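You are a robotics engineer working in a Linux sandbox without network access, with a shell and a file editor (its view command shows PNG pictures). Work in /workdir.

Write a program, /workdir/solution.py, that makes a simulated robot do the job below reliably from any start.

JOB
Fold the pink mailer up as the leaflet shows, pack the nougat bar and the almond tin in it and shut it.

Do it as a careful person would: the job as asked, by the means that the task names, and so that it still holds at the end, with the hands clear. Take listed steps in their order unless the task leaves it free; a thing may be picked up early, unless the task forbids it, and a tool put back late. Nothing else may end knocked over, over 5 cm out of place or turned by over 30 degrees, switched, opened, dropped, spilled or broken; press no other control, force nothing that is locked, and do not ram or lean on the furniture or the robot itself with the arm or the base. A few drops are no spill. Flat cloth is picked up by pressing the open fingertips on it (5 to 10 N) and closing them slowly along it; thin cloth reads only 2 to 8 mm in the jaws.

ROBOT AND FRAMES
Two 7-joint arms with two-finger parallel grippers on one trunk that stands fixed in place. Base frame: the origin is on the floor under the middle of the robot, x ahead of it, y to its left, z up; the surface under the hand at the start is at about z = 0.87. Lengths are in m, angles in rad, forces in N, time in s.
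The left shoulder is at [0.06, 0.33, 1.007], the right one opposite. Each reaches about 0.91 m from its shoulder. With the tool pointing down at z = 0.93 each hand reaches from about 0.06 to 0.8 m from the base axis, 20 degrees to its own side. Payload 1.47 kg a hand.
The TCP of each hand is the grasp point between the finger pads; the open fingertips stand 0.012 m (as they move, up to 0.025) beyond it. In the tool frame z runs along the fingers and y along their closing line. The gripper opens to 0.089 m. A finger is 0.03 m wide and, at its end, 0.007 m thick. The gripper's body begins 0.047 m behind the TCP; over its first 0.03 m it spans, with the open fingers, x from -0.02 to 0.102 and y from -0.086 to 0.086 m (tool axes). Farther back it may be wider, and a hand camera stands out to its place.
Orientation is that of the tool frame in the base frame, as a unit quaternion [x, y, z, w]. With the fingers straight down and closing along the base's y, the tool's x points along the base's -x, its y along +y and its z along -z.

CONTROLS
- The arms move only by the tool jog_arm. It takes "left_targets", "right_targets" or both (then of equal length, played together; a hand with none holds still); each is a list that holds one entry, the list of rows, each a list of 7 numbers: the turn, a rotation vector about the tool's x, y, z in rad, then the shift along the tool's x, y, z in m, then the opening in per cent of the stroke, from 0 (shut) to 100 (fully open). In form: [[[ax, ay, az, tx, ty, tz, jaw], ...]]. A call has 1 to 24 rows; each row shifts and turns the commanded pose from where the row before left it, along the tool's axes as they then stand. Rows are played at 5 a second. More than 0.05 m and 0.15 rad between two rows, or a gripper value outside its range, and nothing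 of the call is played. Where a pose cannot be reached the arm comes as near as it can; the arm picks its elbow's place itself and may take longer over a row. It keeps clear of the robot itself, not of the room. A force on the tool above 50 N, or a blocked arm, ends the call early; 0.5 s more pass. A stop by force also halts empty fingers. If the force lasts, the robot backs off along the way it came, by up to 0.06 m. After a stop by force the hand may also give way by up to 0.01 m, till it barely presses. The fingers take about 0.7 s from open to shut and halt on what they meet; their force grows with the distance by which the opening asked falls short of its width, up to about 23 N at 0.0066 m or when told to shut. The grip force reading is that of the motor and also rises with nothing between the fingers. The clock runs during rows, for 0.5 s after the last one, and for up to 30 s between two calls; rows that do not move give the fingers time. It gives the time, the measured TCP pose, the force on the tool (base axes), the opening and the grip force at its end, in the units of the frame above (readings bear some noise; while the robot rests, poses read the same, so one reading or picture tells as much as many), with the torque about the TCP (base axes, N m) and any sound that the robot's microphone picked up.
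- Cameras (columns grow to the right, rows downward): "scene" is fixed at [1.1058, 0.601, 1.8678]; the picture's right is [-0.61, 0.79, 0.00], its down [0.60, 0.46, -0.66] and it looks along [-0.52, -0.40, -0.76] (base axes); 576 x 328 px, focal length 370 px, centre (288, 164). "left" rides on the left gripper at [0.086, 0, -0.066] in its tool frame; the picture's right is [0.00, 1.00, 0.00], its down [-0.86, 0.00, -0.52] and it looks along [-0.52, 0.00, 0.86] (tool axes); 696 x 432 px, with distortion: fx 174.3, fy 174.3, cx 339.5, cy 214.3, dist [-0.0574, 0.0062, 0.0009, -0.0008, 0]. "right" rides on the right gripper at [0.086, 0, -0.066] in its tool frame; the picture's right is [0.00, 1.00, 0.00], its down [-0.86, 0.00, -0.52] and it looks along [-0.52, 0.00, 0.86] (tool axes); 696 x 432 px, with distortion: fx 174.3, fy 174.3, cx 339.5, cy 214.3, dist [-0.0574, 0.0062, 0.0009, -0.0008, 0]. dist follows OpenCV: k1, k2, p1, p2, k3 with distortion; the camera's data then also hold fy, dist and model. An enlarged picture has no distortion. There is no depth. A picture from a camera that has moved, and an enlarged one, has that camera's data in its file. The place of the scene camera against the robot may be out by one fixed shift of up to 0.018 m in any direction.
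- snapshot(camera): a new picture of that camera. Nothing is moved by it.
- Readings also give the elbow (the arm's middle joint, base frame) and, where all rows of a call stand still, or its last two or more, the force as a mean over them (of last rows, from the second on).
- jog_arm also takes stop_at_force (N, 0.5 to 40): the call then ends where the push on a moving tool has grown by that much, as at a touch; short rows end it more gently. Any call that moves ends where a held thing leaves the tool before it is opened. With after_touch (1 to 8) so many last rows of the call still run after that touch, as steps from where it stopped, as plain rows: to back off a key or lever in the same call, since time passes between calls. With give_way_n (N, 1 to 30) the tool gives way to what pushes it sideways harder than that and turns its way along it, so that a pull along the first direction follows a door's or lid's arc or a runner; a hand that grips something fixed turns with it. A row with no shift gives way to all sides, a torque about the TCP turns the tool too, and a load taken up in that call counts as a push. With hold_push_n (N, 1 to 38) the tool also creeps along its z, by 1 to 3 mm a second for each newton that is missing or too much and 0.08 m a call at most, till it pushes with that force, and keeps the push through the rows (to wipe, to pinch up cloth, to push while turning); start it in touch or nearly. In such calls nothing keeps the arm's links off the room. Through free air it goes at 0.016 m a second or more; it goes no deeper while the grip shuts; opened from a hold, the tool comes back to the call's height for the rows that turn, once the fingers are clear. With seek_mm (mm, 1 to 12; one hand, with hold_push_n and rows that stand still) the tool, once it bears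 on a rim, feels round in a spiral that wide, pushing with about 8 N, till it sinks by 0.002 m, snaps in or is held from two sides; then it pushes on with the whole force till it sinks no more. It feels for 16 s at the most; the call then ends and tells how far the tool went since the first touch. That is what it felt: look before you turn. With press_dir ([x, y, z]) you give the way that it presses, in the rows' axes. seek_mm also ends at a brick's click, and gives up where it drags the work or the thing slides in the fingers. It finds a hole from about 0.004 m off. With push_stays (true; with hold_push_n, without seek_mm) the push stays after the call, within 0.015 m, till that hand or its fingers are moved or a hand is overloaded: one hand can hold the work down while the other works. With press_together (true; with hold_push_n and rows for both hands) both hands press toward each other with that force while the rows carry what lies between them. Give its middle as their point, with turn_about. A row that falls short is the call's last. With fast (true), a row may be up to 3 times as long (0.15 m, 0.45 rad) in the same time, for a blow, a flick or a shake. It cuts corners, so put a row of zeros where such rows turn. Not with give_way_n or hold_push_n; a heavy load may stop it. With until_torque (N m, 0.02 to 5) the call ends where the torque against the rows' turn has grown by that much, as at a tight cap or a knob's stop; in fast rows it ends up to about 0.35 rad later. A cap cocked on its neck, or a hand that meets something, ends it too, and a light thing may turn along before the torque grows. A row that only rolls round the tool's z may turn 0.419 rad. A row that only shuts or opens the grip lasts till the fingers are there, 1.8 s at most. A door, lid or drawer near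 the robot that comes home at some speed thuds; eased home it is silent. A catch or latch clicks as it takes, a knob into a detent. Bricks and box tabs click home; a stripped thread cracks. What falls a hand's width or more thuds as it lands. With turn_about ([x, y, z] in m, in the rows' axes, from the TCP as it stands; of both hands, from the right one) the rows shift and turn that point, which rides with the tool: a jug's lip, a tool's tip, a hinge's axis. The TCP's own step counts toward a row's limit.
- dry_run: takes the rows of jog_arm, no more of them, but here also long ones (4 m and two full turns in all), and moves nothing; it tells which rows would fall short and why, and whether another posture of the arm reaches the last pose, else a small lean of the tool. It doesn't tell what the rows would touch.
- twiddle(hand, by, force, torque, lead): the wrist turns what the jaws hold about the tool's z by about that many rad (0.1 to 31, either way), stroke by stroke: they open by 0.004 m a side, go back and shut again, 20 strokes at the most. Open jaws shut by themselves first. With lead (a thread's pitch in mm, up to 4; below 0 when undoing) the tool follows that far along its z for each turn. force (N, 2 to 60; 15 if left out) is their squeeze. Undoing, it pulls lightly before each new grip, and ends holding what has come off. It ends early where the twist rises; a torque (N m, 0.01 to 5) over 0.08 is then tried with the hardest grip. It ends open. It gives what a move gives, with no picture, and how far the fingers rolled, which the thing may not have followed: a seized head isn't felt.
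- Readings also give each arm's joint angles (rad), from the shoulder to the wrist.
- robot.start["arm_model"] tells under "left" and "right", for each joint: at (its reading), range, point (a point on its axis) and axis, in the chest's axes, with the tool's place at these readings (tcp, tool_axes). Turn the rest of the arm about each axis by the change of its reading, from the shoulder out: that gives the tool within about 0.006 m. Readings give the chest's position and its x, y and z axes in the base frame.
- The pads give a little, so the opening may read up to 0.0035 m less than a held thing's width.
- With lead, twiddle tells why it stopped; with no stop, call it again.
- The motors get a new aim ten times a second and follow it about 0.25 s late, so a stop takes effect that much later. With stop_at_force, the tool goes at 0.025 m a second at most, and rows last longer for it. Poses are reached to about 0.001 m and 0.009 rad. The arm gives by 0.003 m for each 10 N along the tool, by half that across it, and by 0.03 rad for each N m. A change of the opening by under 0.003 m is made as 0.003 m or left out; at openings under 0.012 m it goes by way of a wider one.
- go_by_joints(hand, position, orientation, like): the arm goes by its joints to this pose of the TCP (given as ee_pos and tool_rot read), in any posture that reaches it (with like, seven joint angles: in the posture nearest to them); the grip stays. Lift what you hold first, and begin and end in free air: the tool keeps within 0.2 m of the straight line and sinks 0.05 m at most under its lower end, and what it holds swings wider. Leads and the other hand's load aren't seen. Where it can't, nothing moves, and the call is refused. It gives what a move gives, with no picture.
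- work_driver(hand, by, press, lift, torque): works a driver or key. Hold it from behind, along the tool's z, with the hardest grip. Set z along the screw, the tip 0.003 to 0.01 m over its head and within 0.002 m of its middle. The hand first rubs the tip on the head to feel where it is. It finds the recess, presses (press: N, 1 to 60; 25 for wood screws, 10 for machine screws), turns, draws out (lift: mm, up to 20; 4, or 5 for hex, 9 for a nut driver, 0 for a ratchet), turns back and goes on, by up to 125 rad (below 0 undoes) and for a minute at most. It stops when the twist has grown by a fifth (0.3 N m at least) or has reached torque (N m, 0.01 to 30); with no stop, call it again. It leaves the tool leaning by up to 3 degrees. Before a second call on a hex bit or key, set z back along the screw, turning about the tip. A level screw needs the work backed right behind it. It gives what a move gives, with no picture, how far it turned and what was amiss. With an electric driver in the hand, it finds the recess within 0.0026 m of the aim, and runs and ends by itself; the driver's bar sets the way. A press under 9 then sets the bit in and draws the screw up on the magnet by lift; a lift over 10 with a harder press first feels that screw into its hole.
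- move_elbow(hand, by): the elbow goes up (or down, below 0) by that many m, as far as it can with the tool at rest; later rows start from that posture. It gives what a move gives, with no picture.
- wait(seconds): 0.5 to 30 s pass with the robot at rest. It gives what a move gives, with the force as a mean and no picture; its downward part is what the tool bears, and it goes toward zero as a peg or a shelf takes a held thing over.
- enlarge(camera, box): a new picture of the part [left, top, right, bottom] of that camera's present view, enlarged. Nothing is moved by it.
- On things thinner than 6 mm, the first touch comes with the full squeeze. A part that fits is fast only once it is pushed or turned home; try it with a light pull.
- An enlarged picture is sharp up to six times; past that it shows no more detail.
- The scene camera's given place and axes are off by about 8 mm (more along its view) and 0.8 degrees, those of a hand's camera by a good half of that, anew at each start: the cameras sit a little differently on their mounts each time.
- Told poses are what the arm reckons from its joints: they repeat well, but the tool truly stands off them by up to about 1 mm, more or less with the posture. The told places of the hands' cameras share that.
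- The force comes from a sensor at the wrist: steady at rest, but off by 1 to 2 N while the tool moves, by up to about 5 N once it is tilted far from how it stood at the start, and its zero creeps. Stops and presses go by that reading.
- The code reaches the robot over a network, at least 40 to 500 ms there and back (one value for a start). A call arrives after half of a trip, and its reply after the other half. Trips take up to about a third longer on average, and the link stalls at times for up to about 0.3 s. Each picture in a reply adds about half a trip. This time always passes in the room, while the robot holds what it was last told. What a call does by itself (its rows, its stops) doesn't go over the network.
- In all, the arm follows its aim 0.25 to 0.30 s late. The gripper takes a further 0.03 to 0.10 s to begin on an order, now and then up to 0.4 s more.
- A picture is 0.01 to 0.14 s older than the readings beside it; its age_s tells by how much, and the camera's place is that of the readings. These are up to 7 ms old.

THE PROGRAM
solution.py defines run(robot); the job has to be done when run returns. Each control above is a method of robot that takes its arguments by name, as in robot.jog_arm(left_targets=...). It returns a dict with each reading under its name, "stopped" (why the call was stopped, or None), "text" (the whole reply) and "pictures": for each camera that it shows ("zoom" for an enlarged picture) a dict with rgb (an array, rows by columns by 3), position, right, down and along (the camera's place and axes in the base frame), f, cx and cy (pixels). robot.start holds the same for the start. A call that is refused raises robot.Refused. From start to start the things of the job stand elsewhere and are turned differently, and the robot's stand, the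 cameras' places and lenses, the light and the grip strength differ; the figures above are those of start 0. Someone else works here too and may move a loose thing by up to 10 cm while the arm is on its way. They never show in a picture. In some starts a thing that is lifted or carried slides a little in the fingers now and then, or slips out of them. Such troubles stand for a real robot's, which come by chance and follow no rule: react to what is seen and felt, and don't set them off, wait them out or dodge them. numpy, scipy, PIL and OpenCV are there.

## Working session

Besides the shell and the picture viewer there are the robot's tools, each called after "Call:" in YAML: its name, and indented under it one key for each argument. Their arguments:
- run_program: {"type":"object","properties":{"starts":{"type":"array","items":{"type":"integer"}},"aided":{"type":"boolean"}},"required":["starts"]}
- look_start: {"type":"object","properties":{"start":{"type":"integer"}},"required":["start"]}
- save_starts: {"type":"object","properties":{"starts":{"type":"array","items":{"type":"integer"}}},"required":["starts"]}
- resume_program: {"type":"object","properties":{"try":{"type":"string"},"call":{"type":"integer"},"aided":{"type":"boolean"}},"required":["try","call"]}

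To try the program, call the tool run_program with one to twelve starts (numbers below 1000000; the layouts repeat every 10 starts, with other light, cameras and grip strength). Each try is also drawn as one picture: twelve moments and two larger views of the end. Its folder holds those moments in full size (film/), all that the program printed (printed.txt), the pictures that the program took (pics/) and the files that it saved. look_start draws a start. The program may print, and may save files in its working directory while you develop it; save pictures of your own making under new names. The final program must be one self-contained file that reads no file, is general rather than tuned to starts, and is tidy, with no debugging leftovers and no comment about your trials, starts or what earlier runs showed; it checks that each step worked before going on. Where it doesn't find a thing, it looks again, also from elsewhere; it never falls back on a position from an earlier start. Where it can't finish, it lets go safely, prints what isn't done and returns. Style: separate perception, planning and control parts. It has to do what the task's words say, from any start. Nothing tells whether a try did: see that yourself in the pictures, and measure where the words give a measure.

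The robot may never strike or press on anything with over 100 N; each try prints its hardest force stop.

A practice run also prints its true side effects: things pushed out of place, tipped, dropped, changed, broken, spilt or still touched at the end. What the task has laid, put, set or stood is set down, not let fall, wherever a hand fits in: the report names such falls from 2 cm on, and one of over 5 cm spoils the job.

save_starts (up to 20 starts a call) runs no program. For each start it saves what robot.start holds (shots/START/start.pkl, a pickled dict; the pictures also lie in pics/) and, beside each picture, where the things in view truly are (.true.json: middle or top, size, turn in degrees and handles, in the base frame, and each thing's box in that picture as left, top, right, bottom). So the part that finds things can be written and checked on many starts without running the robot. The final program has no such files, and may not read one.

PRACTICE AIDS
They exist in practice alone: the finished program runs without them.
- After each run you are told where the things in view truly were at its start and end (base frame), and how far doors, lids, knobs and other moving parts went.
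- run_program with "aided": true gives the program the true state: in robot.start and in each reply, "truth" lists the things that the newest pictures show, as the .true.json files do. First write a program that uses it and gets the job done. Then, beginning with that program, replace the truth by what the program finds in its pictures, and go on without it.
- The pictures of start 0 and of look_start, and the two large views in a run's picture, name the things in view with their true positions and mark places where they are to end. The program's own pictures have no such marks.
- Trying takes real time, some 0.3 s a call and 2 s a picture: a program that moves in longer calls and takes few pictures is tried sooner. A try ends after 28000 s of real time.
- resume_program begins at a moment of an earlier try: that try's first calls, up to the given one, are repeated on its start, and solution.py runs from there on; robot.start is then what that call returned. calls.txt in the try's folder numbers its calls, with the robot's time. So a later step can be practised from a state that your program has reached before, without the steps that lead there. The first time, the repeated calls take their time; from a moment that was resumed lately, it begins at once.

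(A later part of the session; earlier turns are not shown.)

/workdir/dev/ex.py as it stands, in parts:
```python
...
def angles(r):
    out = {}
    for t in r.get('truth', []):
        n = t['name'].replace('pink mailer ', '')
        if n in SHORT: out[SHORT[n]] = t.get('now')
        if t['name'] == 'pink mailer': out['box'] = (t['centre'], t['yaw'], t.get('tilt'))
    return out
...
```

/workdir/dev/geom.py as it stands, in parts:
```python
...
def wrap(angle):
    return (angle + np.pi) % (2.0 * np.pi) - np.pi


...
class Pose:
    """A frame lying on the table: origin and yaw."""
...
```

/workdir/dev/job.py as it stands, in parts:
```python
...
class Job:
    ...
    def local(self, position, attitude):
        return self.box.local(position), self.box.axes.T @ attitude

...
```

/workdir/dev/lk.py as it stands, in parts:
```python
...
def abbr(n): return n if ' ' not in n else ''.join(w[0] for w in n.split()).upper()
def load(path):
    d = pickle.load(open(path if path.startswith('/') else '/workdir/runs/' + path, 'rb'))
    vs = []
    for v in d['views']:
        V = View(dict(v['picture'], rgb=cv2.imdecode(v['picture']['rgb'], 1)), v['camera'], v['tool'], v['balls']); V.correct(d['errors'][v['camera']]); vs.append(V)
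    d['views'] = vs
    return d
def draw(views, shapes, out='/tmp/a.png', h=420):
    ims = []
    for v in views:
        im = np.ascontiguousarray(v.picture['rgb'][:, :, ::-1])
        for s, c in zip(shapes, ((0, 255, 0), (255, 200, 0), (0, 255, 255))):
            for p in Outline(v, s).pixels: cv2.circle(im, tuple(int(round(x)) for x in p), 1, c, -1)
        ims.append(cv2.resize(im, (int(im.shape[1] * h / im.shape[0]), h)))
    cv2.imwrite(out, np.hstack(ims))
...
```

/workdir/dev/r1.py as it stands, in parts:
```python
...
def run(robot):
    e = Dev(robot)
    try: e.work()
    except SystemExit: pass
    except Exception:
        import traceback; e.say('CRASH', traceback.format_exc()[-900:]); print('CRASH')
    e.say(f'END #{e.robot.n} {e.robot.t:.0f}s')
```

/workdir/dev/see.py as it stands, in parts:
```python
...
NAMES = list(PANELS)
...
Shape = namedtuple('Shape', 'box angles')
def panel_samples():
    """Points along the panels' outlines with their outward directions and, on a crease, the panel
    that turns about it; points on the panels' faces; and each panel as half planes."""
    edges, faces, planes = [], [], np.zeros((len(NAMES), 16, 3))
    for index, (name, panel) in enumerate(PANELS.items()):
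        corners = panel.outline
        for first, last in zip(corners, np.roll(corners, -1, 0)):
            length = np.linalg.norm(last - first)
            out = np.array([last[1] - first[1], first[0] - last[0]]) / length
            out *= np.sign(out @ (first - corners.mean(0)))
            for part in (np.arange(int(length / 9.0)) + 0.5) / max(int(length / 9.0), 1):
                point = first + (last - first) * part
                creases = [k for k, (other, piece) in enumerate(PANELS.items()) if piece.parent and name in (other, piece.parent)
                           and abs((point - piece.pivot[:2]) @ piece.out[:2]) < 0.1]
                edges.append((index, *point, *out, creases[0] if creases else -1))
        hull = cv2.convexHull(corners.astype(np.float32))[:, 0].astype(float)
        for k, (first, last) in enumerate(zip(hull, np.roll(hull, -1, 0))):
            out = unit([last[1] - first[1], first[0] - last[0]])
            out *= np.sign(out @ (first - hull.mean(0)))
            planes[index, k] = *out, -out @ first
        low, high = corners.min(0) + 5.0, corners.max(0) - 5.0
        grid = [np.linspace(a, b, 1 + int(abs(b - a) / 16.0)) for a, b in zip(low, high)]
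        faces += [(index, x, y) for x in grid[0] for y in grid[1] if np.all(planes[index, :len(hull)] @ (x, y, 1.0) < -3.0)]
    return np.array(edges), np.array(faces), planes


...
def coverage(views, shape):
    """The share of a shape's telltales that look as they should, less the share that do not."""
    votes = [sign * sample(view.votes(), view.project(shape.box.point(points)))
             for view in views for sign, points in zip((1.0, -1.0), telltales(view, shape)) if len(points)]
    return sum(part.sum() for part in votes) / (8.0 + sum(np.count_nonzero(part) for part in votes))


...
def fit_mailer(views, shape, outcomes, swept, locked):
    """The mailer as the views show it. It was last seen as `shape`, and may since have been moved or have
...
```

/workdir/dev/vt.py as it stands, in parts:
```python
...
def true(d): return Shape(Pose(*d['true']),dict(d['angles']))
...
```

```bash
cd /workdir/dev
python3 - <<'E'
import re
s=open('see.py').read()
s=s.replace("edges, faces, planes = [], [], np.zeros((len(NAMES), 16, 3))","edges, faces, planes = [], [], np.tile([0.0, 0.0, -np.inf], (len(NAMES), 16, 1))")
s=s.replace("np.all(planes[index, :len(hull)] @ (x, y, 1.0) < -3.0)","np.all(planes[index] @ (x, y, 1.0) < -3.0)")
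open('see.py','w').write(s)
E
cat > ev.py <<'E'
exec(open('lk.py').read())
import os
def one(f):
    d = load(f)
    if d['tag'] != 'look' or d['true'] is None: return None
    t = Pose(*d['true']); old = Pose(*d['found']); oc = d['outcomes']; sw = d['swept']
    if oc and oc[0].get('lid') == 91.0: oc = [{'lid': 91.0, 'tuck': 89.0}, {'lid': 50.0, 'tuck': 56.0}, {'lid': 80.0, 'tuck': 55.0}]
    t0 = time.process_time()
    s = fit_mailer(d['views'], Shape(Pose(*d['prior']), d['prior_angles']), oc, sw, d['locked'])
    dt = time.process_time() - t0
    e = lambda b: (*t.local(b.origin)[:2], np.degrees(wrap(b.yaw - t.yaw)))
    ae = lambda a: {k: a.get(k, 0.0) - v for k, v in d['angles'].items()}
    o, n = ae(d['found_angles']), ae(s.angles)
    txt = ' '.join(f'{abbr(k)}={o[k]:.0f}>{n[k]:.0f}' for k in o if max(abs(o[k]), abs(n[k])) > 5.5 and abs(o[k] - n[k]) > 2)
    return f, e(old), e(s.box), coverage(d['views'], s), dt, txt, np.mean([min(abs(v), 10) for v in o.values()]), np.mean([min(abs(v), 10) for v in n.values()])
if __name__ == '__main__':
    from multiprocessing import Pool
    fs = [f for a in sys.argv[1:] for f in sorted(glob.glob(f'/workdir/runs/{a}/look*.pkl'))]
    with Pool(2) as p: rs = [r for r in p.map(one, fs) if r]
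    for f, o, n, c, dt, txt, *_ in rs:
        if txt or np.abs(np.array(o) - n).max() > 1.2 or c < 0.65: print(f[14:], np.array(o), np.array(n), f'{c:.2f} {dt:.1f}s', txt)
    print('rms old', np.sqrt(np.mean(np.array([r[1] for r in rs]) ** 2, 0)) * 10, 'new', np.sqrt(np.mean(np.array([r[2] for r in rs]) ** 2, 0)) * 10, 'ang', np.mean([r[6:] for r in rs], 0) * 10, 't', np.mean([r[4] for r in rs]), 'cov min', min(r[3] for r in rs))
E
time OMP_NUM_THREADS=1 python3 ev.py 043_start15 043_start17
```

```text
043_start15/look13.pkl [ 0.7 -0.2 -0. ] [ 0.7 -0.2  0. ] 0.92 3.9s tuck=5>8
043_start15/look15.pkl [ 0.2 -0.5 -0.3] [ 0.2 -0.4 -0.3] 0.87 4.4s RBE=-7>4
043_start15/look25.pkl [ 0.8 -0.6  0.6] [ 0.6  0.2 -0.5] 0.69 3.0s lid=-0>17
043_start17/look03.pkl [4.4 3.8 0.3] [-1.5  8.3  0.7] 0.82 0.7s 
043_start17/look09.pkl [-5.2 -1.3 -0.1] [-5.5 -2.9 -0.3] 0.93 0.7s 
043_start17/look30.pkl [-1.3 -0.8  0.1] [-1.1 -0.8  0.1] 0.64 3.0s 
043_start17/look52.pkl [-0.5 -0.9 -0.4] [-0.7 -1.7 -0.1] 0.90 5.2s lid=46>3 tuck=14>-2
043_start17/look53.pkl [-1.6  0.1 -0.9] [-1.7  0.2 -1.1] 0.44 1.2s 
043_start17/look54.pkl [-1.7  0.4 -0.9] [ 7.6  0.4 -1.4] 0.49 1.1s 
043_start17/look55.pkl [-1.1 -1.4  0.2] [-1.1 -1.5  0.2] 0.94 5.4s tuck=-18>1
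043_start17/look58.pkl [-0.3 -1.4  0.2] [-0.3 -1.5  0.3] 0.94 5.4s tuck=-18>1
043_start17/look61.pkl [-0.9 -1.5 -0. ] [-0.9 -1.6  0.1] 0.94 5.4s tuck=-18>1
rms old [18.3 21.8  3.9] new [19.4 23.3  4.2] ang [10.1  9.8] t 1.8320697390222216 cov min 0.43597544456014825
real	1m40.568s
user	2m49.860s
sys	0m0.679s
```

```bash
cd /workdir/dev; OMP_NUM_THREADS=1 python3 ev.py 043_start11 043_start12 043_start19; cat > t2.py <<'E'
exec(open('lk.py').read())
rows=[]
for f in sys.argv[1:]:
    d = load(f)
    s = fit_mailer(d['views'], Shape(Pose(*d['prior']), d['prior_angles']), d['outcomes'], d['swept'], d['locked'])
    print({abbr(k): (round(s.angles.get(k,0)), round(v), round(d['prior_angles'].get(k,0))) for k, v in d['angles'].items()}, d['outcomes'])
    draw(d['views'], [s, Shape(Pose(*d['true']), d['angles'])]); rows.append(cv2.imread('/tmp/a.png'))
w=max(r.shape[1] for r in rows)
cv2.imwrite('/tmp/a.png', np.vstack([np.pad(r,((0,0),(0,w-r.shape[1]),(0,0))) for r in rows]))
E
python3 t2.py 043_start15/look25.pkl 043_start17/look03.pkl
```

```text
043_start11/look03.pkl [-1.7  4.2 -0.4] [15.7 13.9  5.4] 0.27 0.7s 
043_start11/look04.pkl [-2.7  8.4 -0.6] [-2.7  8.4 -0.6] 0.63 0.7s 
043_start11/look10.pkl [ 3.9  8.2 -0.4] [ 3.9  8.1 -0.4] 0.64 0.7s 
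043_start11/look11.pkl [ 3.9  6.6 -0.4] [ 3.8  6.6 -0.4] 0.62 0.7s 
043_start11/look25.pkl [-4.2  0.4 -0.4] [-4.5  0.9 -0.2] 0.82 1.2s lid=29>1
043_start12/look47.pkl [-0.3 -1.1  0. ] [-0.3 -1.2  0.1] 0.94 5.3s tuck=-18>1
043_start12/look50.pkl [-0.2 -1.4 -0.1] [-0.2 -1.4 -0.1] 0.95 5.3s tuck=-18>1
043_start12/look53.pkl [-0.5 -1.5 -0.2] [-0.5 -1.6 -0.1] 0.94 5.2s tuck=-18>1
043_start12/look56.pkl [-0.9 -1.1  0.1] [-0.8 -1.1  0.1] 0.95 5.3s tuck=-18>1
043_start19/look53.pkl [ 0.1 -1.8 -0.3] [ 0.1 -1.8 -0.3] 0.94 5.2s tuck=-18>1
043_start19/look56.pkl [-0.1 -1.8  0. ] [-0.1 -1.8  0.1] 0.95 5.1s tuck=-18>1
043_start19/look59.pkl [ 0.1 -2.1 -0.1] [ 0.1 -2.2 -0.1] 0.95 5.1s tuck=-18>1
043_start19/look62.pkl [-0.1 -2.3  0. ] [-0.1 -2.3  0. ] 0.95 5.1s tuck=-18>1
rms old [23.9 21.8  3.6] new [26.9 24.3  5.5] ang [9.1 8.8] t 1.738946189915584 cov min 0.2746933280647575
{'tuck': (18, 18, 18), 'LW': (0, 1, 0), 'lid': (-14, -31, -33), 'RW': (0, 33, 0), 'RI': (90, 86, 90), 'RT': (90, 93, 90), 'RO': (90, 90, 90), 'RFE': (90, 90, 90), 'RBE': (90, 90, 90), 'front': (90, 90, 90), 'back': (89, 89, 89), 'LO': (90, 90, 90), 'LBE': (90, 90, 90), 'LT': (90, 93, 90), 'LI': (90, 87, 90), 'LFE': (90, 90, 90)} [{'right outer': 90.0, 'right top': 90.0, 'right inner': 90.0}, {'right outer': 52.0, 'right top': 52.0, 'right inner': 66.0}]
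{'LFE': (0, 0, 0), 'LI': (0, 0, 0), 'LT': (0, 0, 0), 'LO': (0, 0, 0), 'front': (0, 0, 0), 'LBE': (0, 0, 0), 'RFE': (0, 0, 0), 'back': (0, 0, 0), 'LW': (0, 0, 0), 'lid': (0, 0, 0), 'tuck': (0, 0, 0), 'RW': (0, 0, 0), 'RBE': (0, 0, 0), 'RO': (0, 0, 0), 'RT': (0, 0, 0), 'RI': (0, 0, 0)} ()
```

View /tmp/a.png

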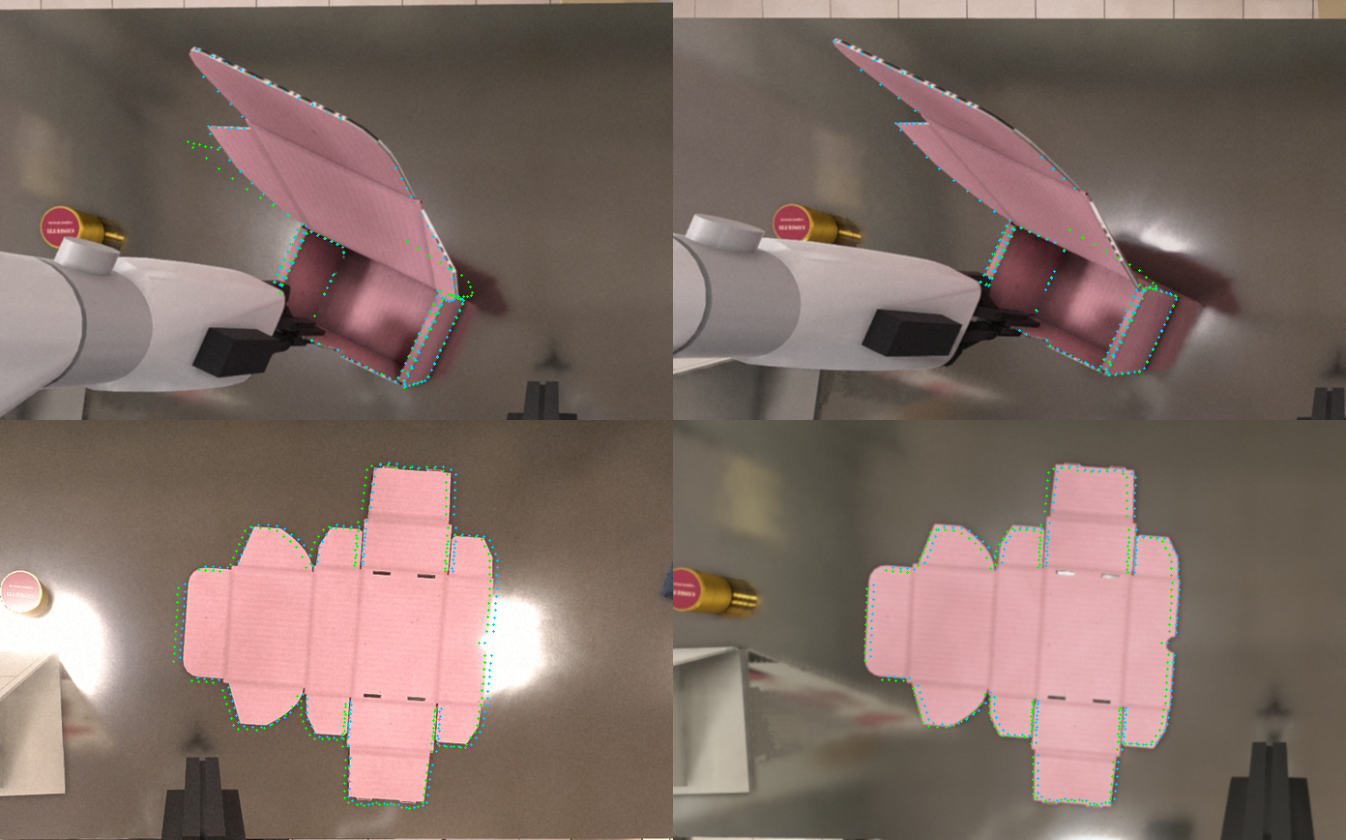

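```bash
cd /workdir/runs; for s in 12 15 19; do echo == $s; awk '/== .*fold in the right ears/{f=1} /== .*roll in and lock the left/{f=0} f' 043_start$s/full.txt | grep -E "fold_ear:|L[0-9]+ " | cut -c1-170 | grep -v wait | head -44; done
```

```text
== 12
#175 L19 r moved=[1.1 1.4],0 err=[0.  1.4],0.2 cov=0.89 
#176 403s hover:2<fold_ear:4  r tip=[165.3 124.6  23.2] F=[-1  0  0] op=0.0 back=83 
#177 404s fold_ear:5<fold_ears:3  r tip=[124.8 124.8  25. ] F=[0 0 1] op=0.0  
#178 408s fold_ear:6<fold_ears:3  r tip=[117.4  34.8  36. ] F=[3 6 3] op=0.0 off=[-1.9 -4.5],-1 RBE=44 back=94 
#179 412s fold_ear:6<fold_ears:3  r tip=[53.1 31.1 34.8] F=[-1 -1  0] op=0.0 RBE=156 back=78 
#181 422s fold_ear:8<fold_ears:3  r tip=[109.3  26.1  35.4] F=[0 0 0] op=0.0 RBE=92 LBE=-29 
#182 424s step_away:1<fold_ear:9  r tip=[169.   25.7  95.2] F=[0 0 0] op=0.0  
#183 426s hover:2<fold_ear:4  r tip=[ 164.1 -101.7   32.1] F=[0 0 0] op=0.0  
#184 428s fold_ear:5<fold_ears:3  r tip=[ 123.5 -102.1   31.6] F=[-1  0  0] op=0.0  
#185 433s fold_ear:6<fold_ears:3  r tip=[ 53.3 -27.7  31.5] F=[0 1 0] op=0.0 RFE=157 
#187 442s fold_ear:8<fold_ears:3  r tip=[107.1 -22.7  31.3] F=[-1  0  1] op=0.0 RFE=92 
#188 444s step_away:1<fold_ear:9  r tip=[167.3 -22.5  91. ] F=[-1 -1  0] op=0.0  
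#193 L20 rr moved=[-1.  -0.6],-0 err=[-0.   1.2],0.1 cov=0.95 back=79/79 RBE=91/92 RFE=92/92
#200 L21 lr moved=[-1.  -1.5],0 err=[ 0.2 -0.8],-0.2 cov=0.95 
#204 L22 r moved=[ 0.4 -0.1],-0 err=[-0.6 -0.6],-0.1 cov=0.92 
#205 491s hover:2<fold_ear:4  r tip=[-164.6  124.7   23.8] F=[1 0 1] op=0.0  
#206 492s fold_ear:5<fold_ears:3  r tip=[-123.6  124.1   25.2] F=[0 0 1] op=0.0  
#207 496s fold_ear:6<fold_ears:3  r tip=[-115.5   29.6   34.1] F=[0 1 0] op=0.0 LBE=61 back=92 
#208 500s fold_ear:6<fold_ears:3  r tip=[-53.5  30.2  34.1] F=[-1 -1  1] op=0.0 LBE=149 back=75 
#210 510s fold_ear:8<fold_ears:3  r tip=[-109.2   25.1   34.7] F=[0 0 0] op=0.0 LBE=86 
#211 512s step_away:1<fold_ear:9  r tip=[-169.3   25.7   95.1] F=[0 0 0] op=0.0  
#212 514s hover:2<fold_ear:4  r tip=[-164.3 -102.5   31.6] F=[0 0 0] op=0.0  
#213 515s fold_ear:5<fold_ears:3  r tip=[-124.  -101.3   31.1] F=[0 0 0] op=0.0  
#214 521s fold_ear:6<fold_ears:3  r tip=[-53.8 -26.8  30.6] F=[0 0 0] op=0.0 LFE=159 
#216 530s fold_ear:8<fold_ears:3  r tip=[-107.3  -21.9   30.7] F=[0 0 0] op=0.0 LFE=94 
#217 532s step_away:1<fold_ear:9  r tip=[-167.8  -21.6   91.5] F=[0 0 0] op=0.0  
#222 L23 rr moved=[-0.3  0. ],0 err=[-0.9 -0.5],-0.0 cov=0.92 back=74/73 LBE=87/86 LFE=94/94
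== 15
#135 L14 r moved=[-0.9  0.6],-0 err=[0.3 0.5],0.0 cov=0.87 
#136 302s hover:2<fold_ear:4  r tip=[163.4 122.1  24.4] F=[0 0 1] op=0.0  
#137 303s fold_ear:5<fold_ears:3  r tip=[123.8 124.9  25.2] F=[0 0 0] op=0.0 back=81 
#138 307s fold_ear:6<fold_ears:3  r tip=[120.3  37.7  39.5] F=[10  5  4] op=0.0 off=[-5.6 -1.9],1 RBE=34 RO=-6 RT=4 RW=4 LO=2 back=102 
#139 311s fold_ear:6<fold_ears:3  r tip=[52.8 31.6 35.7] F=[0 0 1] op=0.0 RBE=8 back=83 RO=-2 RW=32 lid=-33 RT=0 
#141 321s fold_ear:8<fold_ears:3  r tip=[108.7  26.7  35.8] F=[0 0 1] op=0.0  
#142 322s step_away:1<fold_ear:9  r tip=[169.1  26.5  95.7] F=[0 0 1] op=0.0  
#143 325s hover:2<fold_ear:4  r tip=[ 163.6 -101.4   32.1] F=[0 0 1] op=0.0  
#144 326s fold_ear:5<fold_ears:3  r tip=[ 123.4 -101.5   32.2] F=[0 0 1] op=0.0  
#145 331s fold_ear:6<fold_ears:3  r tip=[ 52.9 -27.1  32.6] F=[1 0 1] op=0.0 RFE=158 
#147 340s fold_ear:8<fold_ears:3  r tip=[106.8 -22.2  32.3] F=[0 0 0] op=0.0 RFE=93 
#148 342s step_away:1<fold_ear:9  r tip=[167.9 -21.3  92.1] F=[0 0 1] op=0.0  
#153 L15 rr moved=[-1.2 -1. ],-0 err=[ 0.2 -0.5],-0.3 cov=0.88 back=83/82 RBE=0/8 RFE=98/93 RW=0/32
#154 L16 r moved=[-0.4 -0.2],-0 err=[-0.2 -0.7],-0.4 cov=0.83 RBE=0/8 RW=0/32
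#155 362s hover:2<fold_ear:4  r tip=[164.  125.1  25. ] F=[ 0 -1  1] op=0.0  
#156 363s fold_ear:5<fold_ears:3  r tip=[123.8 124.4  24.6] F=[0 0 1] op=0.0  
#157 366s fold_ear:6<fold_ears:3  r tip=[115.9  31.1  35.1] F=[1 1 0] op=0.0 RBE=58 RO=-4 back=95 
#158 370s fold_ear:6<fold_ears:3  r tip=[53.1 30.7 34.2] F=[ 0 -1  1] op=0.0 RBE=153 back=79 
#160 380s fold_ear:8<fold_ears:3  r tip=[109.1  26.4  35.1] F=[0 0 0] op=0.0 RBE=90 LBE=-24 
#161 382s step_away:1<fold_ear:9  r tip=[169.6  25.9  94.4] F=[0 0 0] op=0.0  
#166 L17 rr moved=[-0.1  1. ],0 err=[-0.3  0.3],-0.1 cov=0.89 back=79/79 RBE=93/90 RFE=97/93 RW=0/33
#173 L18 lr moved=[ 0.8 -0.5],0 err=[-0.   0.5],-0.1 cov=0.87 RW=0/33
#177 L19 r moved=[-1.2  0.5],0 err=[-1.2  0.7],0.3 cov=0.80 RW=0/33
#178 427s hover:2<fold_ear:4  r tip=[-163.   124.6   25.2] F=[0 0 1] op=0.0  
#179 428s fold_ear:5<fold_ears:3  r tip=[-124.7  124.5   24. ] F=[0 0 1] op=0.0  
#180 432s fold_ear:6<fold_ears:3  r tip=[-115.8   30.5   34.1] F=[-1  1  1] op=0.0 LBE=58 back=92 
#181 436s fold_ear:6<fold_ears:3  r tip=[-53.7  31.3  34.2] F=[0 0 1] op=0.0 LBE=150 back=74 LO=0 
#183 446s fold_ear:8<fold_ears:3  r tip=[-109.6   25.9   35.1] F=[0 0 1] op=0.0 LBE=88 
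#184 448s step_away:1<fold_ear:9  r tip=[-169.1   26.4   95.1] F=[0 0 1] op=0.0  
#185 451s hover:2<fold_ear:4  r tip=[-164.3 -102.4   32.1] F=[0 0 0] op=0.0  
#186 452s fold_ear:5<fold_ears:3  r tip=[-123.1 -101.8   31.5] F=[0 0 1] op=0.0  
#187 458s fold_ear:6<fold_ears:3  r tip=[-52.9 -26.4  31. ] F=[0 1 0] op=0.0 LFE=158 
#189 467s fold_ear:8<fold_ears:3  r tip=[-106.9  -21.8   31.6] F=[0 0 1] op=0.0 LFE=93 
#190 468s step_away:1<fold_ear:9  r tip=[-167.2  -21.9   91.4] F=[0 0 0] op=0.0  
#194 L20 rr moved=[0.1 0.7],-0 err=[-1.2  1.1],0.1 cov=0.83 back=73/73 LBE=89/88 LFE=94/93 RW=0/33
== 19
#200 L21 r moved=[-1.6  1.8],0 err=[-2.1  1.6],0.1 cov=0.90 
#201 427s hover:2<fold_ear:4  r tip=[165.3 125.2  24.6] F=[0 0 0] op=0.0  
#202 428s fold_ear:5<fold_ears:3  r tip=[124.6 124.1  24.2] F=[0 0 0] op=0.0  
#203 432s fold_ear:6<fold_ears:3  r tip=[122.   36.8  38. ] F=[12  6  3] op=0.0 off=[-2.1 -2.9],0 RBE=37 RO=-6 RT=4 RW=5 LO=2 back=100 
#204 436s fold_ear:6<fold_ears:3  r tip=[72.1 47.4 43.1] F=[30 15 12] op=0.0 off=[-34.1  -3.7],4 RBE=40 front=92 RW=-1 RO=-14 RT=10 LO=4 back=108 lid=-41 
#206 445s fold_ear:8<fold_ears:3  r tip=[109.1  27.6  36.6] F=[1 4 1] op=0.0 off=[-10.7  -5.3],-2 front=90 RO=-11 RT=5 RI=3 back=104 
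#207 447s step_away:1<fold_ear:9  r tip=[169.7  25.5  94.6] F=[0 0 0] op=0.0 off=[-11.8  -1.4],-0 RI=1 RT=1 RBE=15 back=87 RO=-5 
#208 449s hover:2<fold_ear:4  r tip=[ 164.9 -102.    30.9] F=[0 0 0] op=0.0 off=[-11.8  -1.4],-0 lid=-39 
#209 450s fold_ear:5<fold_ears:3  r tip=[ 123.6 -101.8   31. ] F=[0 0 0] op=0.0 off=[-11.8  -1.4],-0  
#210 455s fold_ear:6<fold_ears:3  r tip=[ 53.6 -26.8  30.7] F=[ 1  1 -1] op=0.0 off=[-11.7  -1.6],-0 RFE=145 back=85 
#212 465s fold_ear:8<fold_ears:3  r tip=[108.  -22.3  31. ] F=[0 0 0] op=0.0 off=[-11.8  -1.4],-0 RFE=85 
#213 466s step_away:1<fold_ear:9  r tip=[167.3 -22.1  91.5] F=[0 0 0] op=0.0 off=[-11.8  -1.4],-0  
#219 L22 rr moved=[-13.2  -1.7],-1 err=[-1.4 -0.3],-0.4 cov=0.83 back=84/85 RBE=15/15 RFE=97/85 tuck=24/18
#221 L23 r moved=[ 0.6 -0.9],-0 err=[-1.8 -0.9],-0.7 cov=0.82 RFE=97/85
#226 L24 lr moved=[-0.2  2.6],1 err=[-1.4  0.8],0.1 cov=0.94 
#230 L25 r moved=[0.5 1.7],0 err=[-0.8  1.3],-0.0 cov=0.88 
#231 511s hover:2<fold_ear:4  r tip=[163.8 123.6  23.8] F=[0 0 0] op=0.0  
#232 512s fold_ear:5<fold_ears:3  r tip=[123.8 124.6  26. ] F=[0 0 0] op=0.0  
#233 516s fold_ear:6<fold_ears:3  r tip=[115.8  31.7  35.2] F=[2 2 0] op=0.0 RBE=56 front=91 back=94 
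#234 520s fold_ear:6<fold_ears:3  r tip=[53.6 30.2 33.8] F=[ 1  0 -1] op=0.0 RBE=155 back=79 
#236 530s fold_ear:8<fold_ears:3  r tip=[109.1  25.6  35.4] F=[0 0 0] op=0.0 RBE=91 LBE=-29 
#237 531s step_away:1<fold_ear:9  r tip=[169.7  25.4  95.7] F=[0 0 0] op=0.0  
#242 L26 rr moved=[-0.4  0.6],0 err=[-1.   1.5],-0.1 cov=0.95 back=79/79 RBE=91/91 RFE=86/85
#249 L27 lr moved=[ 0.1 -4.1],-0 err=[-0.3 -0.9],-0.1 cov=0.95 
#253 L28 r moved=[-0.7 -1.7],0 err=[-0.9 -1.1],-0.2 cov=0.90 
#254 576s hover:2<fold_ear:4  r tip=[-164.4  123.    23.8] F=[1 0 0] op=0.0  
#255 577s fold_ear:5<fold_ears:3  r tip=[-123.7  123.4   24.6] F=[1 0 0] op=0.0  
#256 581s fold_ear:6<fold_ears:3  r tip=[-115.7   30.    35. ] F=[0 1 0] op=0.0 LBE=61 back=92 
#257 585s fold_ear:6<fold_ears:3  r tip=[-53.5  29.9  34.9] F=[ 0 -1  1] op=0.0 LBE=149 back=76 
#259 595s fold_ear:8<fold_ears:3  r tip=[-109.8   25.8   35.2] F=[1 0 0] op=0.0 LBE=88 
#260 596s step_away:1<fold_ear:9  r tip=[-169.8   25.7   95.3] F=[1 0 0] op=0.0  
#261 598s hover:2<fold_ear:4  r tip=[-164.8 -102.1   31.2] F=[0 0 0] op=0.0  
#262 600s fold_ear:5<fold_ears:3  r tip=[-124.  -102.    31.8] F=[0 0 0] op=0.0  
#263 605s fold_ear:6<fold_ears:3  r tip=[-53.2 -27.6  31.7] F=[0 1 0] op=0.0 LFE=162 
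#265 614s fold_ear:8<fold_ears:3  r tip=[-107.6  -22.8   32.4] F=[0 0 0] op=0.0 LFE=95 
#266 616s step_away:1<fold_ear:9  r tip=[-167.   -22.2   91.6] F=[ 0 -1  0] op=0.0  
#270 L29 rr moved=[-0.4 -0.1],0 err=[-1.1 -1.2],-0.0 cov=0.94 back=77/75 LBE=87/88 LFE=95/95
```

```bash
cd /workdir/runs; for s in 15 12; do echo == $s; awk '/== .*fold in the right wing/{f=1} /== .*fold in the left wing/{f=0} f' 043_start$s/full.txt | grep -E "fold_wing:|L[0-9]+ " | cut -c1-150 | grep -v wait | head -22; done; grep -n "RW=" 043_start17/log.txt 043_start11/log.txt| cut -c1-170 | head -20
```

```text
== 15
#258 L26 r moved=[-0.1  0.1],0 err=[ 0.8 -0.5],0.6 cov=0.78 RW=0/33
#259 630s hover:2<fold_wing:5  r tip=[252.   51.1 174.5] F=[0 0 1] op=0.0  
#260 634s hover:2<fold_wing:5  r tip=[155.3  97.5  62.9] F=[ 0 -1  1] op=0.0  
#261 635s fold_wing:6  r tip=[104.7  96.7  64.2] F=[0 0 1] op=0.0  
#262 638s fold_wing:7  r tip=[91.7 45.6 83.9] F=[2 1 1] op=0.0 RW=74 
#263 642s fold_wing:7  r tip=[53.1 44.7 90.2] F=[ 2 -2  1] op=0.0 RW=144 lid=-39 
#265 652s fold_wing:9  r tip=[97.4 44.6 82.6] F=[ 0 -1  1] op=0.0 RW=27 
#266 653s step_away:1<fold_wing:10  r tip=[157.8  24.7 102.5] F=[0 0 1] op=0.0 RW=54 
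#271 L27 rr moved=[-0.2  0.6],-0 err=[-0.2 -0.7],0.6 cov=0.91 RW=54/54
#272 L28 r moved=[0.3 0. ],0 err=[ 0.1 -0.7],0.6 cov=0.87 
#273 670s hover:2<fold_wing:5  r tip=[252.3  52.1 172.6] F=[0 0 1] op=0.0  
#274 673s hover:2<fold_wing:5  r tip=[155.4  98.3  60.1] F=[0 0 0] op=0.0  
#275 675s fold_wing:6  r tip=[103.8  97.1  60.6] F=[0 0 1] op=0.0  
#276 678s fold_wing:7  r tip=[90.1 49.  85.8] F=[ 1 -1  0] op=0.0 RW=72 
#277 682s fold_wing:7  r tip=[50.9 49.2 89.6] F=[ 1 -1  1] op=0.0 RW=150 lid=-41 
#279 692s fold_wing:9  r tip=[97.6 49.2 84. ] F=[ 1 -1  2] op=0.0 RW=41 
#280 693s step_away:1<fold_wing:10  r tip=[157.1  28.2 103.5] F=[0 0 1] op=0.0 RW=69 
#285 L29 rr moved=[-0.2 -0.2],-0 err=[ 0.8 -0.4],0.6 cov=0.91 RW=69/69
#286 L30 r moved=[ 0.2 -0.3],0 err=[ 1.  -0.7],0.7 cov=0.89 
#287 710s hover:2<fold_wing:5  r tip=[251.9  51.8 173.5] F=[1 0 1] op=0.0  
#288 714s hover:2<fold_wing:5  r tip=[155.2  98.8  60.3] F=[0 0 1] op=0.0  
#289 715s fold_wing:6  r tip=[104.4  97.3  60.8] F=[0 0 1] op=0.0 lid=-37 
== 12
#292 L29 r moved=[ 0.  -0.2],0 err=[-0.1  0.1],0.4 cov=0.88 
#293 717s hover:2<fold_wing:5  r tip=[252.4  49.9 174. ] F=[0 1 0] op=0.0  
#294 721s hover:2<fold_wing:5  r tip=[154.6  97.9  62.5] F=[-1  0  0] op=0.0  
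#295 722s fold_wing:6  r tip=[105.2  97.1  63.5] F=[-1  0  1] op=0.0  
#296 726s fold_wing:7  r tip=[93.1 48.5 84.5] F=[3 3 0] op=0.0 RW=55 
#297 729s fold_wing:7  r tip=[53.2 46.3 89.2] F=[ 2 -1  1] op=0.0 off=[-3.8  2.5],1 RW=152 lid=-26 
#299 739s fold_wing:9  r tip=[97.8 46.8 82.8] F=[-1  0  1] op=0.0 RW=91 
#300 741s step_away:1<fold_wing:10  r tip=[157.4  26.1 102.1] F=[0 0 0] op=0.0  
#305 L30 rr moved=[0.1 0.5],0 err=[0.  0.6],0.5 cov=0.91 RW=91/91
043_start17/log.txt:28:#207 L21 rr moved=[-13.8  -3.2],-1 err=[-0.1 -1.5],-1.2 cov=0.75 back=85/84 RBE=6/11 RFE=101/84 RW=0/33
043_start17/log.txt:30:#209 L22 r moved=[-0.1 -0.6],-0 err=[-0.4 -1.5],-1.2 cov=0.74 RFE=101/84 RW=0/33
043_start17/log.txt:31:#214 L23 lr moved=[-3.6  3. ],2 err=[-1.7  0.8],0.3 cov=0.88 RFE=98/83 RW=0/33
043_start17/log.txt:32:#218 L24 r moved=[-0.2  2.4],-0 err=[-2.   1.4],-0.3 cov=0.84 RFE=98/83 RW=0/33
043_start17/log.txt:33:#230 L25 rr moved=[0.1 0.6],0 err=[-2.3  1.8],-0.1 cov=0.85 back=84/84 RBE=92/95 RFE=82/83 RW=0/76
043_start17/log.txt:35:#237 L26 lr moved=[-0.2 -5.5],0 err=[-1.5 -1.3],0.0 cov=0.85 RW=0/76
043_start17/log.txt:36:#241 L27 r moved=[-0.8 -1.9],-0 err=[-2.  -1.7],-0.2 cov=0.77 RW=0/76
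043_start17/log.txt:37:#258 L28 rr moved=[0.3 1.4],0 err=[-1.8 -0.3],-0.0 cov=0.84 back=77/75 LBE=88/87 LFE=95/95 RW=0/76
043_start17/log.txt:39:#259 L29 r moved=[-0.3  0.1],0 err=[-2.1 -0.2],0.0 cov=0.80 RW=0/76
043_start17/log.txt:41:#285 L30 rr moved=[1.  0.2],0 err=[-1.3 -0.8],0.1 cov=0.66 LI=90/89 LO=90/90 LT=90/90 RW=0/76
043_start17/log.txt:48:#291 L31 lr moved=[ 3.1 -3.2],-0 err=[-0.2 -1.1],0.1 cov=0.90 RI=0/1 RO=0/-2 RT=0/1 RW=0/76
043_start17/log.txt:55:#297 L32 r moved=[0.8 0.5],0 err=[-0.6  1. ],0.3 cov=0.86 RW=0/76
043_start17/log.txt:79:#322 L33 rr moved=[-0.   0.5],0 err=[-0.4  1. ],0.5 cov=0.86 lid=-40/-34 RI=90/86 RO=90/90 RT=90/93 RW=0/64
043_start17/log.txt:81:#323 L34 r moved=[ 0.1 -0.3],0 err=[-0.3  0.7],0.6 cov=0.84 lid=-40/-34 RW=0/64
043_start17/log.txt:93:#336 L35 rr moved=[0.3 0.2],-0 err=[-0.   0.8],0.8 cov=0.92 RW=89/91
043_start17/log.txt:195:  NOT DONE #443 back=89 front=90 LBE=90 LFE=90 LI=90 LO=90 LT=90 LW=90 lid=94 RBE=90 RFE=90 RI=90 RO=90 RT=90 RW=90 tuck=70
043_start17/log.txt:220:  NOT DONE #469 back=89 front=90 LBE=90 LFE=90 LI=90 LO=90 LT=90 LW=90 lid=95 RBE=90 RFE=90 RI=90 RO=90 RT=90 RW=89 tuck=70
043_start17/log.txt:246:  NOT DONE #496 back=89 front=90 LBE=90 LFE=90 LI=90 LO=90 LT=90 LW=89 lid=94 RBE=90 RFE=90 RI=90 RO=90 RT=90 RW=88 tuck=70
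043_start17/log.txt:271:  NOT DONE #522 back=89 front=90 LBE=90 LFE=90 LI=90 LO=90 LT=90 LW=90 lid=95 RBE=90 RFE=90 RI=90 RO=90 RT=90 RW=88 tuck=70
043_start11/log.txt:32:#234 L24 rr moved=[-24.   -0.9],-0 err=[-4.6  0.7],-0.4 cov=0.85 back=85/86 RBE=44/44 RFE=-8/-8 RW=0/47
```

```bash
cd /workdir/runs; grep -n -B6 -A8 "forearm" 043_start17/full.txt | cut -c1-260 | head -40; grep -n "forearm" 043_start11/full.txt | cut -c1-300; head -c 600 043_start17/calls.txt; python3 - <<'E'
import pickle,json,glob
for s in range(10):
    t=json.load(open(glob.glob(f'/workdir/shots/{s}/pics/*scene.true.json')[0]))
    t=t if isinstance(t,list) else t.get('things',t)
    for x in t:
        if 'leaf' in x['name']: print(s,{k:v for k,v in x.items() if k in('centre','size','yaw','top')})
E
```

```text
324-#282 633s look_from:2<glance:3  r tip=[-192.7   59.1  268.9] F=[ 0 -1  0] op=0.0  
325-#283 633s look_from:3<glance:3 enlarge  
326-#284 635s withdraw:1<look_from:4  r tip=[-297.2   98.2  268.3] F=[ 1 -1  0] op=0.0  
327-#285 635s look:6 enlarge  
328-#285 L30 rr moved=[1.  0.2],0 err=[-1.3 -0.8],0.1 cov=0.66 LI=90/89 LO=90/90 LT=90/90 RW=0/76
329-== #285 635s roll in and lock the right side wall
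330:  !! #286 carry:6<present:7 the left forearm leant on something, up to 53 N | hardest press of base, trunk or arm so far: 51 N | stopped in row 9 (left hand): the arm was blocked (forearm on something outside); the commanded pose is now the measured one
331-#286 641s carry:6<present:7  l tip=[ 12.8 -86.5  45.6] F=[ 0 -1  0] op=2.7 off=[  3.3 -12.6],-35 RO=-2 STOP stopped in row 9 (left hand): the arm wa
332:  TROUBLE #286 stopped in row 9 (left hand): the arm was blocked (forearm on something outside); the commanded pose is now the measured one
333-  !! #287 let_go:10 hardest press of base, trunk or arm so far: 51 N
334-#287 643s let_go:10  l tip=[ 52.3 -57.1  45. ] F=[ 0 -1  0] op=20.7 off=[ 3.1 -2. ],-0 lid=-34 
335-  !! #288 let_go:11 hardest press of base, trunk or arm so far: 51 N
336-#288 645s let_go:11  l tip=[ 50.9 -55.  115.5] F=[ 0 -1  0] op=20.7 off=[ 3.1 -2. ],-0  
337-  !! #289 withdraw:1<let_go:12 hardest press of base, trunk or arm so far: 51 N
338-#289 648s withdraw:1<let_go:12  l tip=[143.7 178.4 298.1] F=[ 0 -1  0] op=20.7 off=[ 3.3 -2.1],-0  
339-#290 648s look:6 enlarge off=[ 3.3 -2.1],-0  
340-#291 648s look:6 enlarge off=[ 3.3 -2.1],-0  
369:  !! #321 carry:6<present:7 the left forearm leant on something, up to 54 N | hardest press of base, trunk or arm so far: 52 N | stopped in row 10 (left hand): the arm was blocked (forearm on something outside); the commanded pose is now the measured one
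371:  TROUBLE #321 stopped in row 10 (left hand): the arm was blocked (forearm on something outside); the commanded pose is now the measured one
1 1.4 s jog_arm
2 4.8 s go_by_joints
3 5.7 s jog_arm
4 7.0 s jog_arm
5 9.8 s go_by_joints
6 10.7 s jog_arm
7 12.1 s jog_arm
8 12.3 s snapshot
9 12.5 s snapshot
10 14.8 s enlarge
11 15.0 s enlarge
12 15.8 s snapshot
13 19.0 s jog_arm
14 19.1 s enlarge
15 21.1 s jog_arm
16 23.2 s jog_arm
17 24.9 s jog_arm
18 27.9 s jog_arm
19 29.8 s jog_arm
20 31.3 s jog_arm
21 33.2 s jog_arm
22 36.2 s jog_arm
23 36.4 s enlarge
24 36.6 s enlarge
25 37.4 s snapshot
26 40.8 s jog_arm
27 42.1 s jog_arm
28 43.4 s jog_arm
29 47.2 s jog_arm
30 50.3 s jog_arm
31 50.4 s enlarge
32 50.6 s enlarge
33 51.5 s enlarge
34 51.0 {'centre': [0.446, 0.559, 1.003], 'size': [0.42, 0.193, 0.265], 'yaw': 84.0}
1 {'centre': [0.418, 0.545, 1.003], 'size': [0.42, 0.193, 0.265], 'yaw': 94.0}
2 {'centre': [0.483, 0.416, 1.003], 'size': [0.42, 0.193, 0.265], 'yaw': 91.0}
3 {'centre': [0.455, 0.443, 1.003], 'size': [0.42, 0.193, 0.265], 'yaw': 87.0}
4 {'centre': [0.439, 0.618, 1.003], 'size': [0.42, 0.193, 0.265], 'yaw': 88.0}
5 {'centre': [0.422, 0.569, 1.003], 'size': [0.42, 0.193, 0.265], 'yaw': 81.0}
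6 {'centre': [0.436, 0.475, 1.003], 'size': [0.42, 0.193, 0.265], 'yaw': 88.0}
7 {'centre': [0.412, 0.534, 1.003], 'size': [0.42, 0.193, 0.265], 'yaw': 92.0}
9 {'centre': [0.43, 0.594, 1.003], 'size': [0.42, 0.193, 0.265], 'yaw': 93.0}
```

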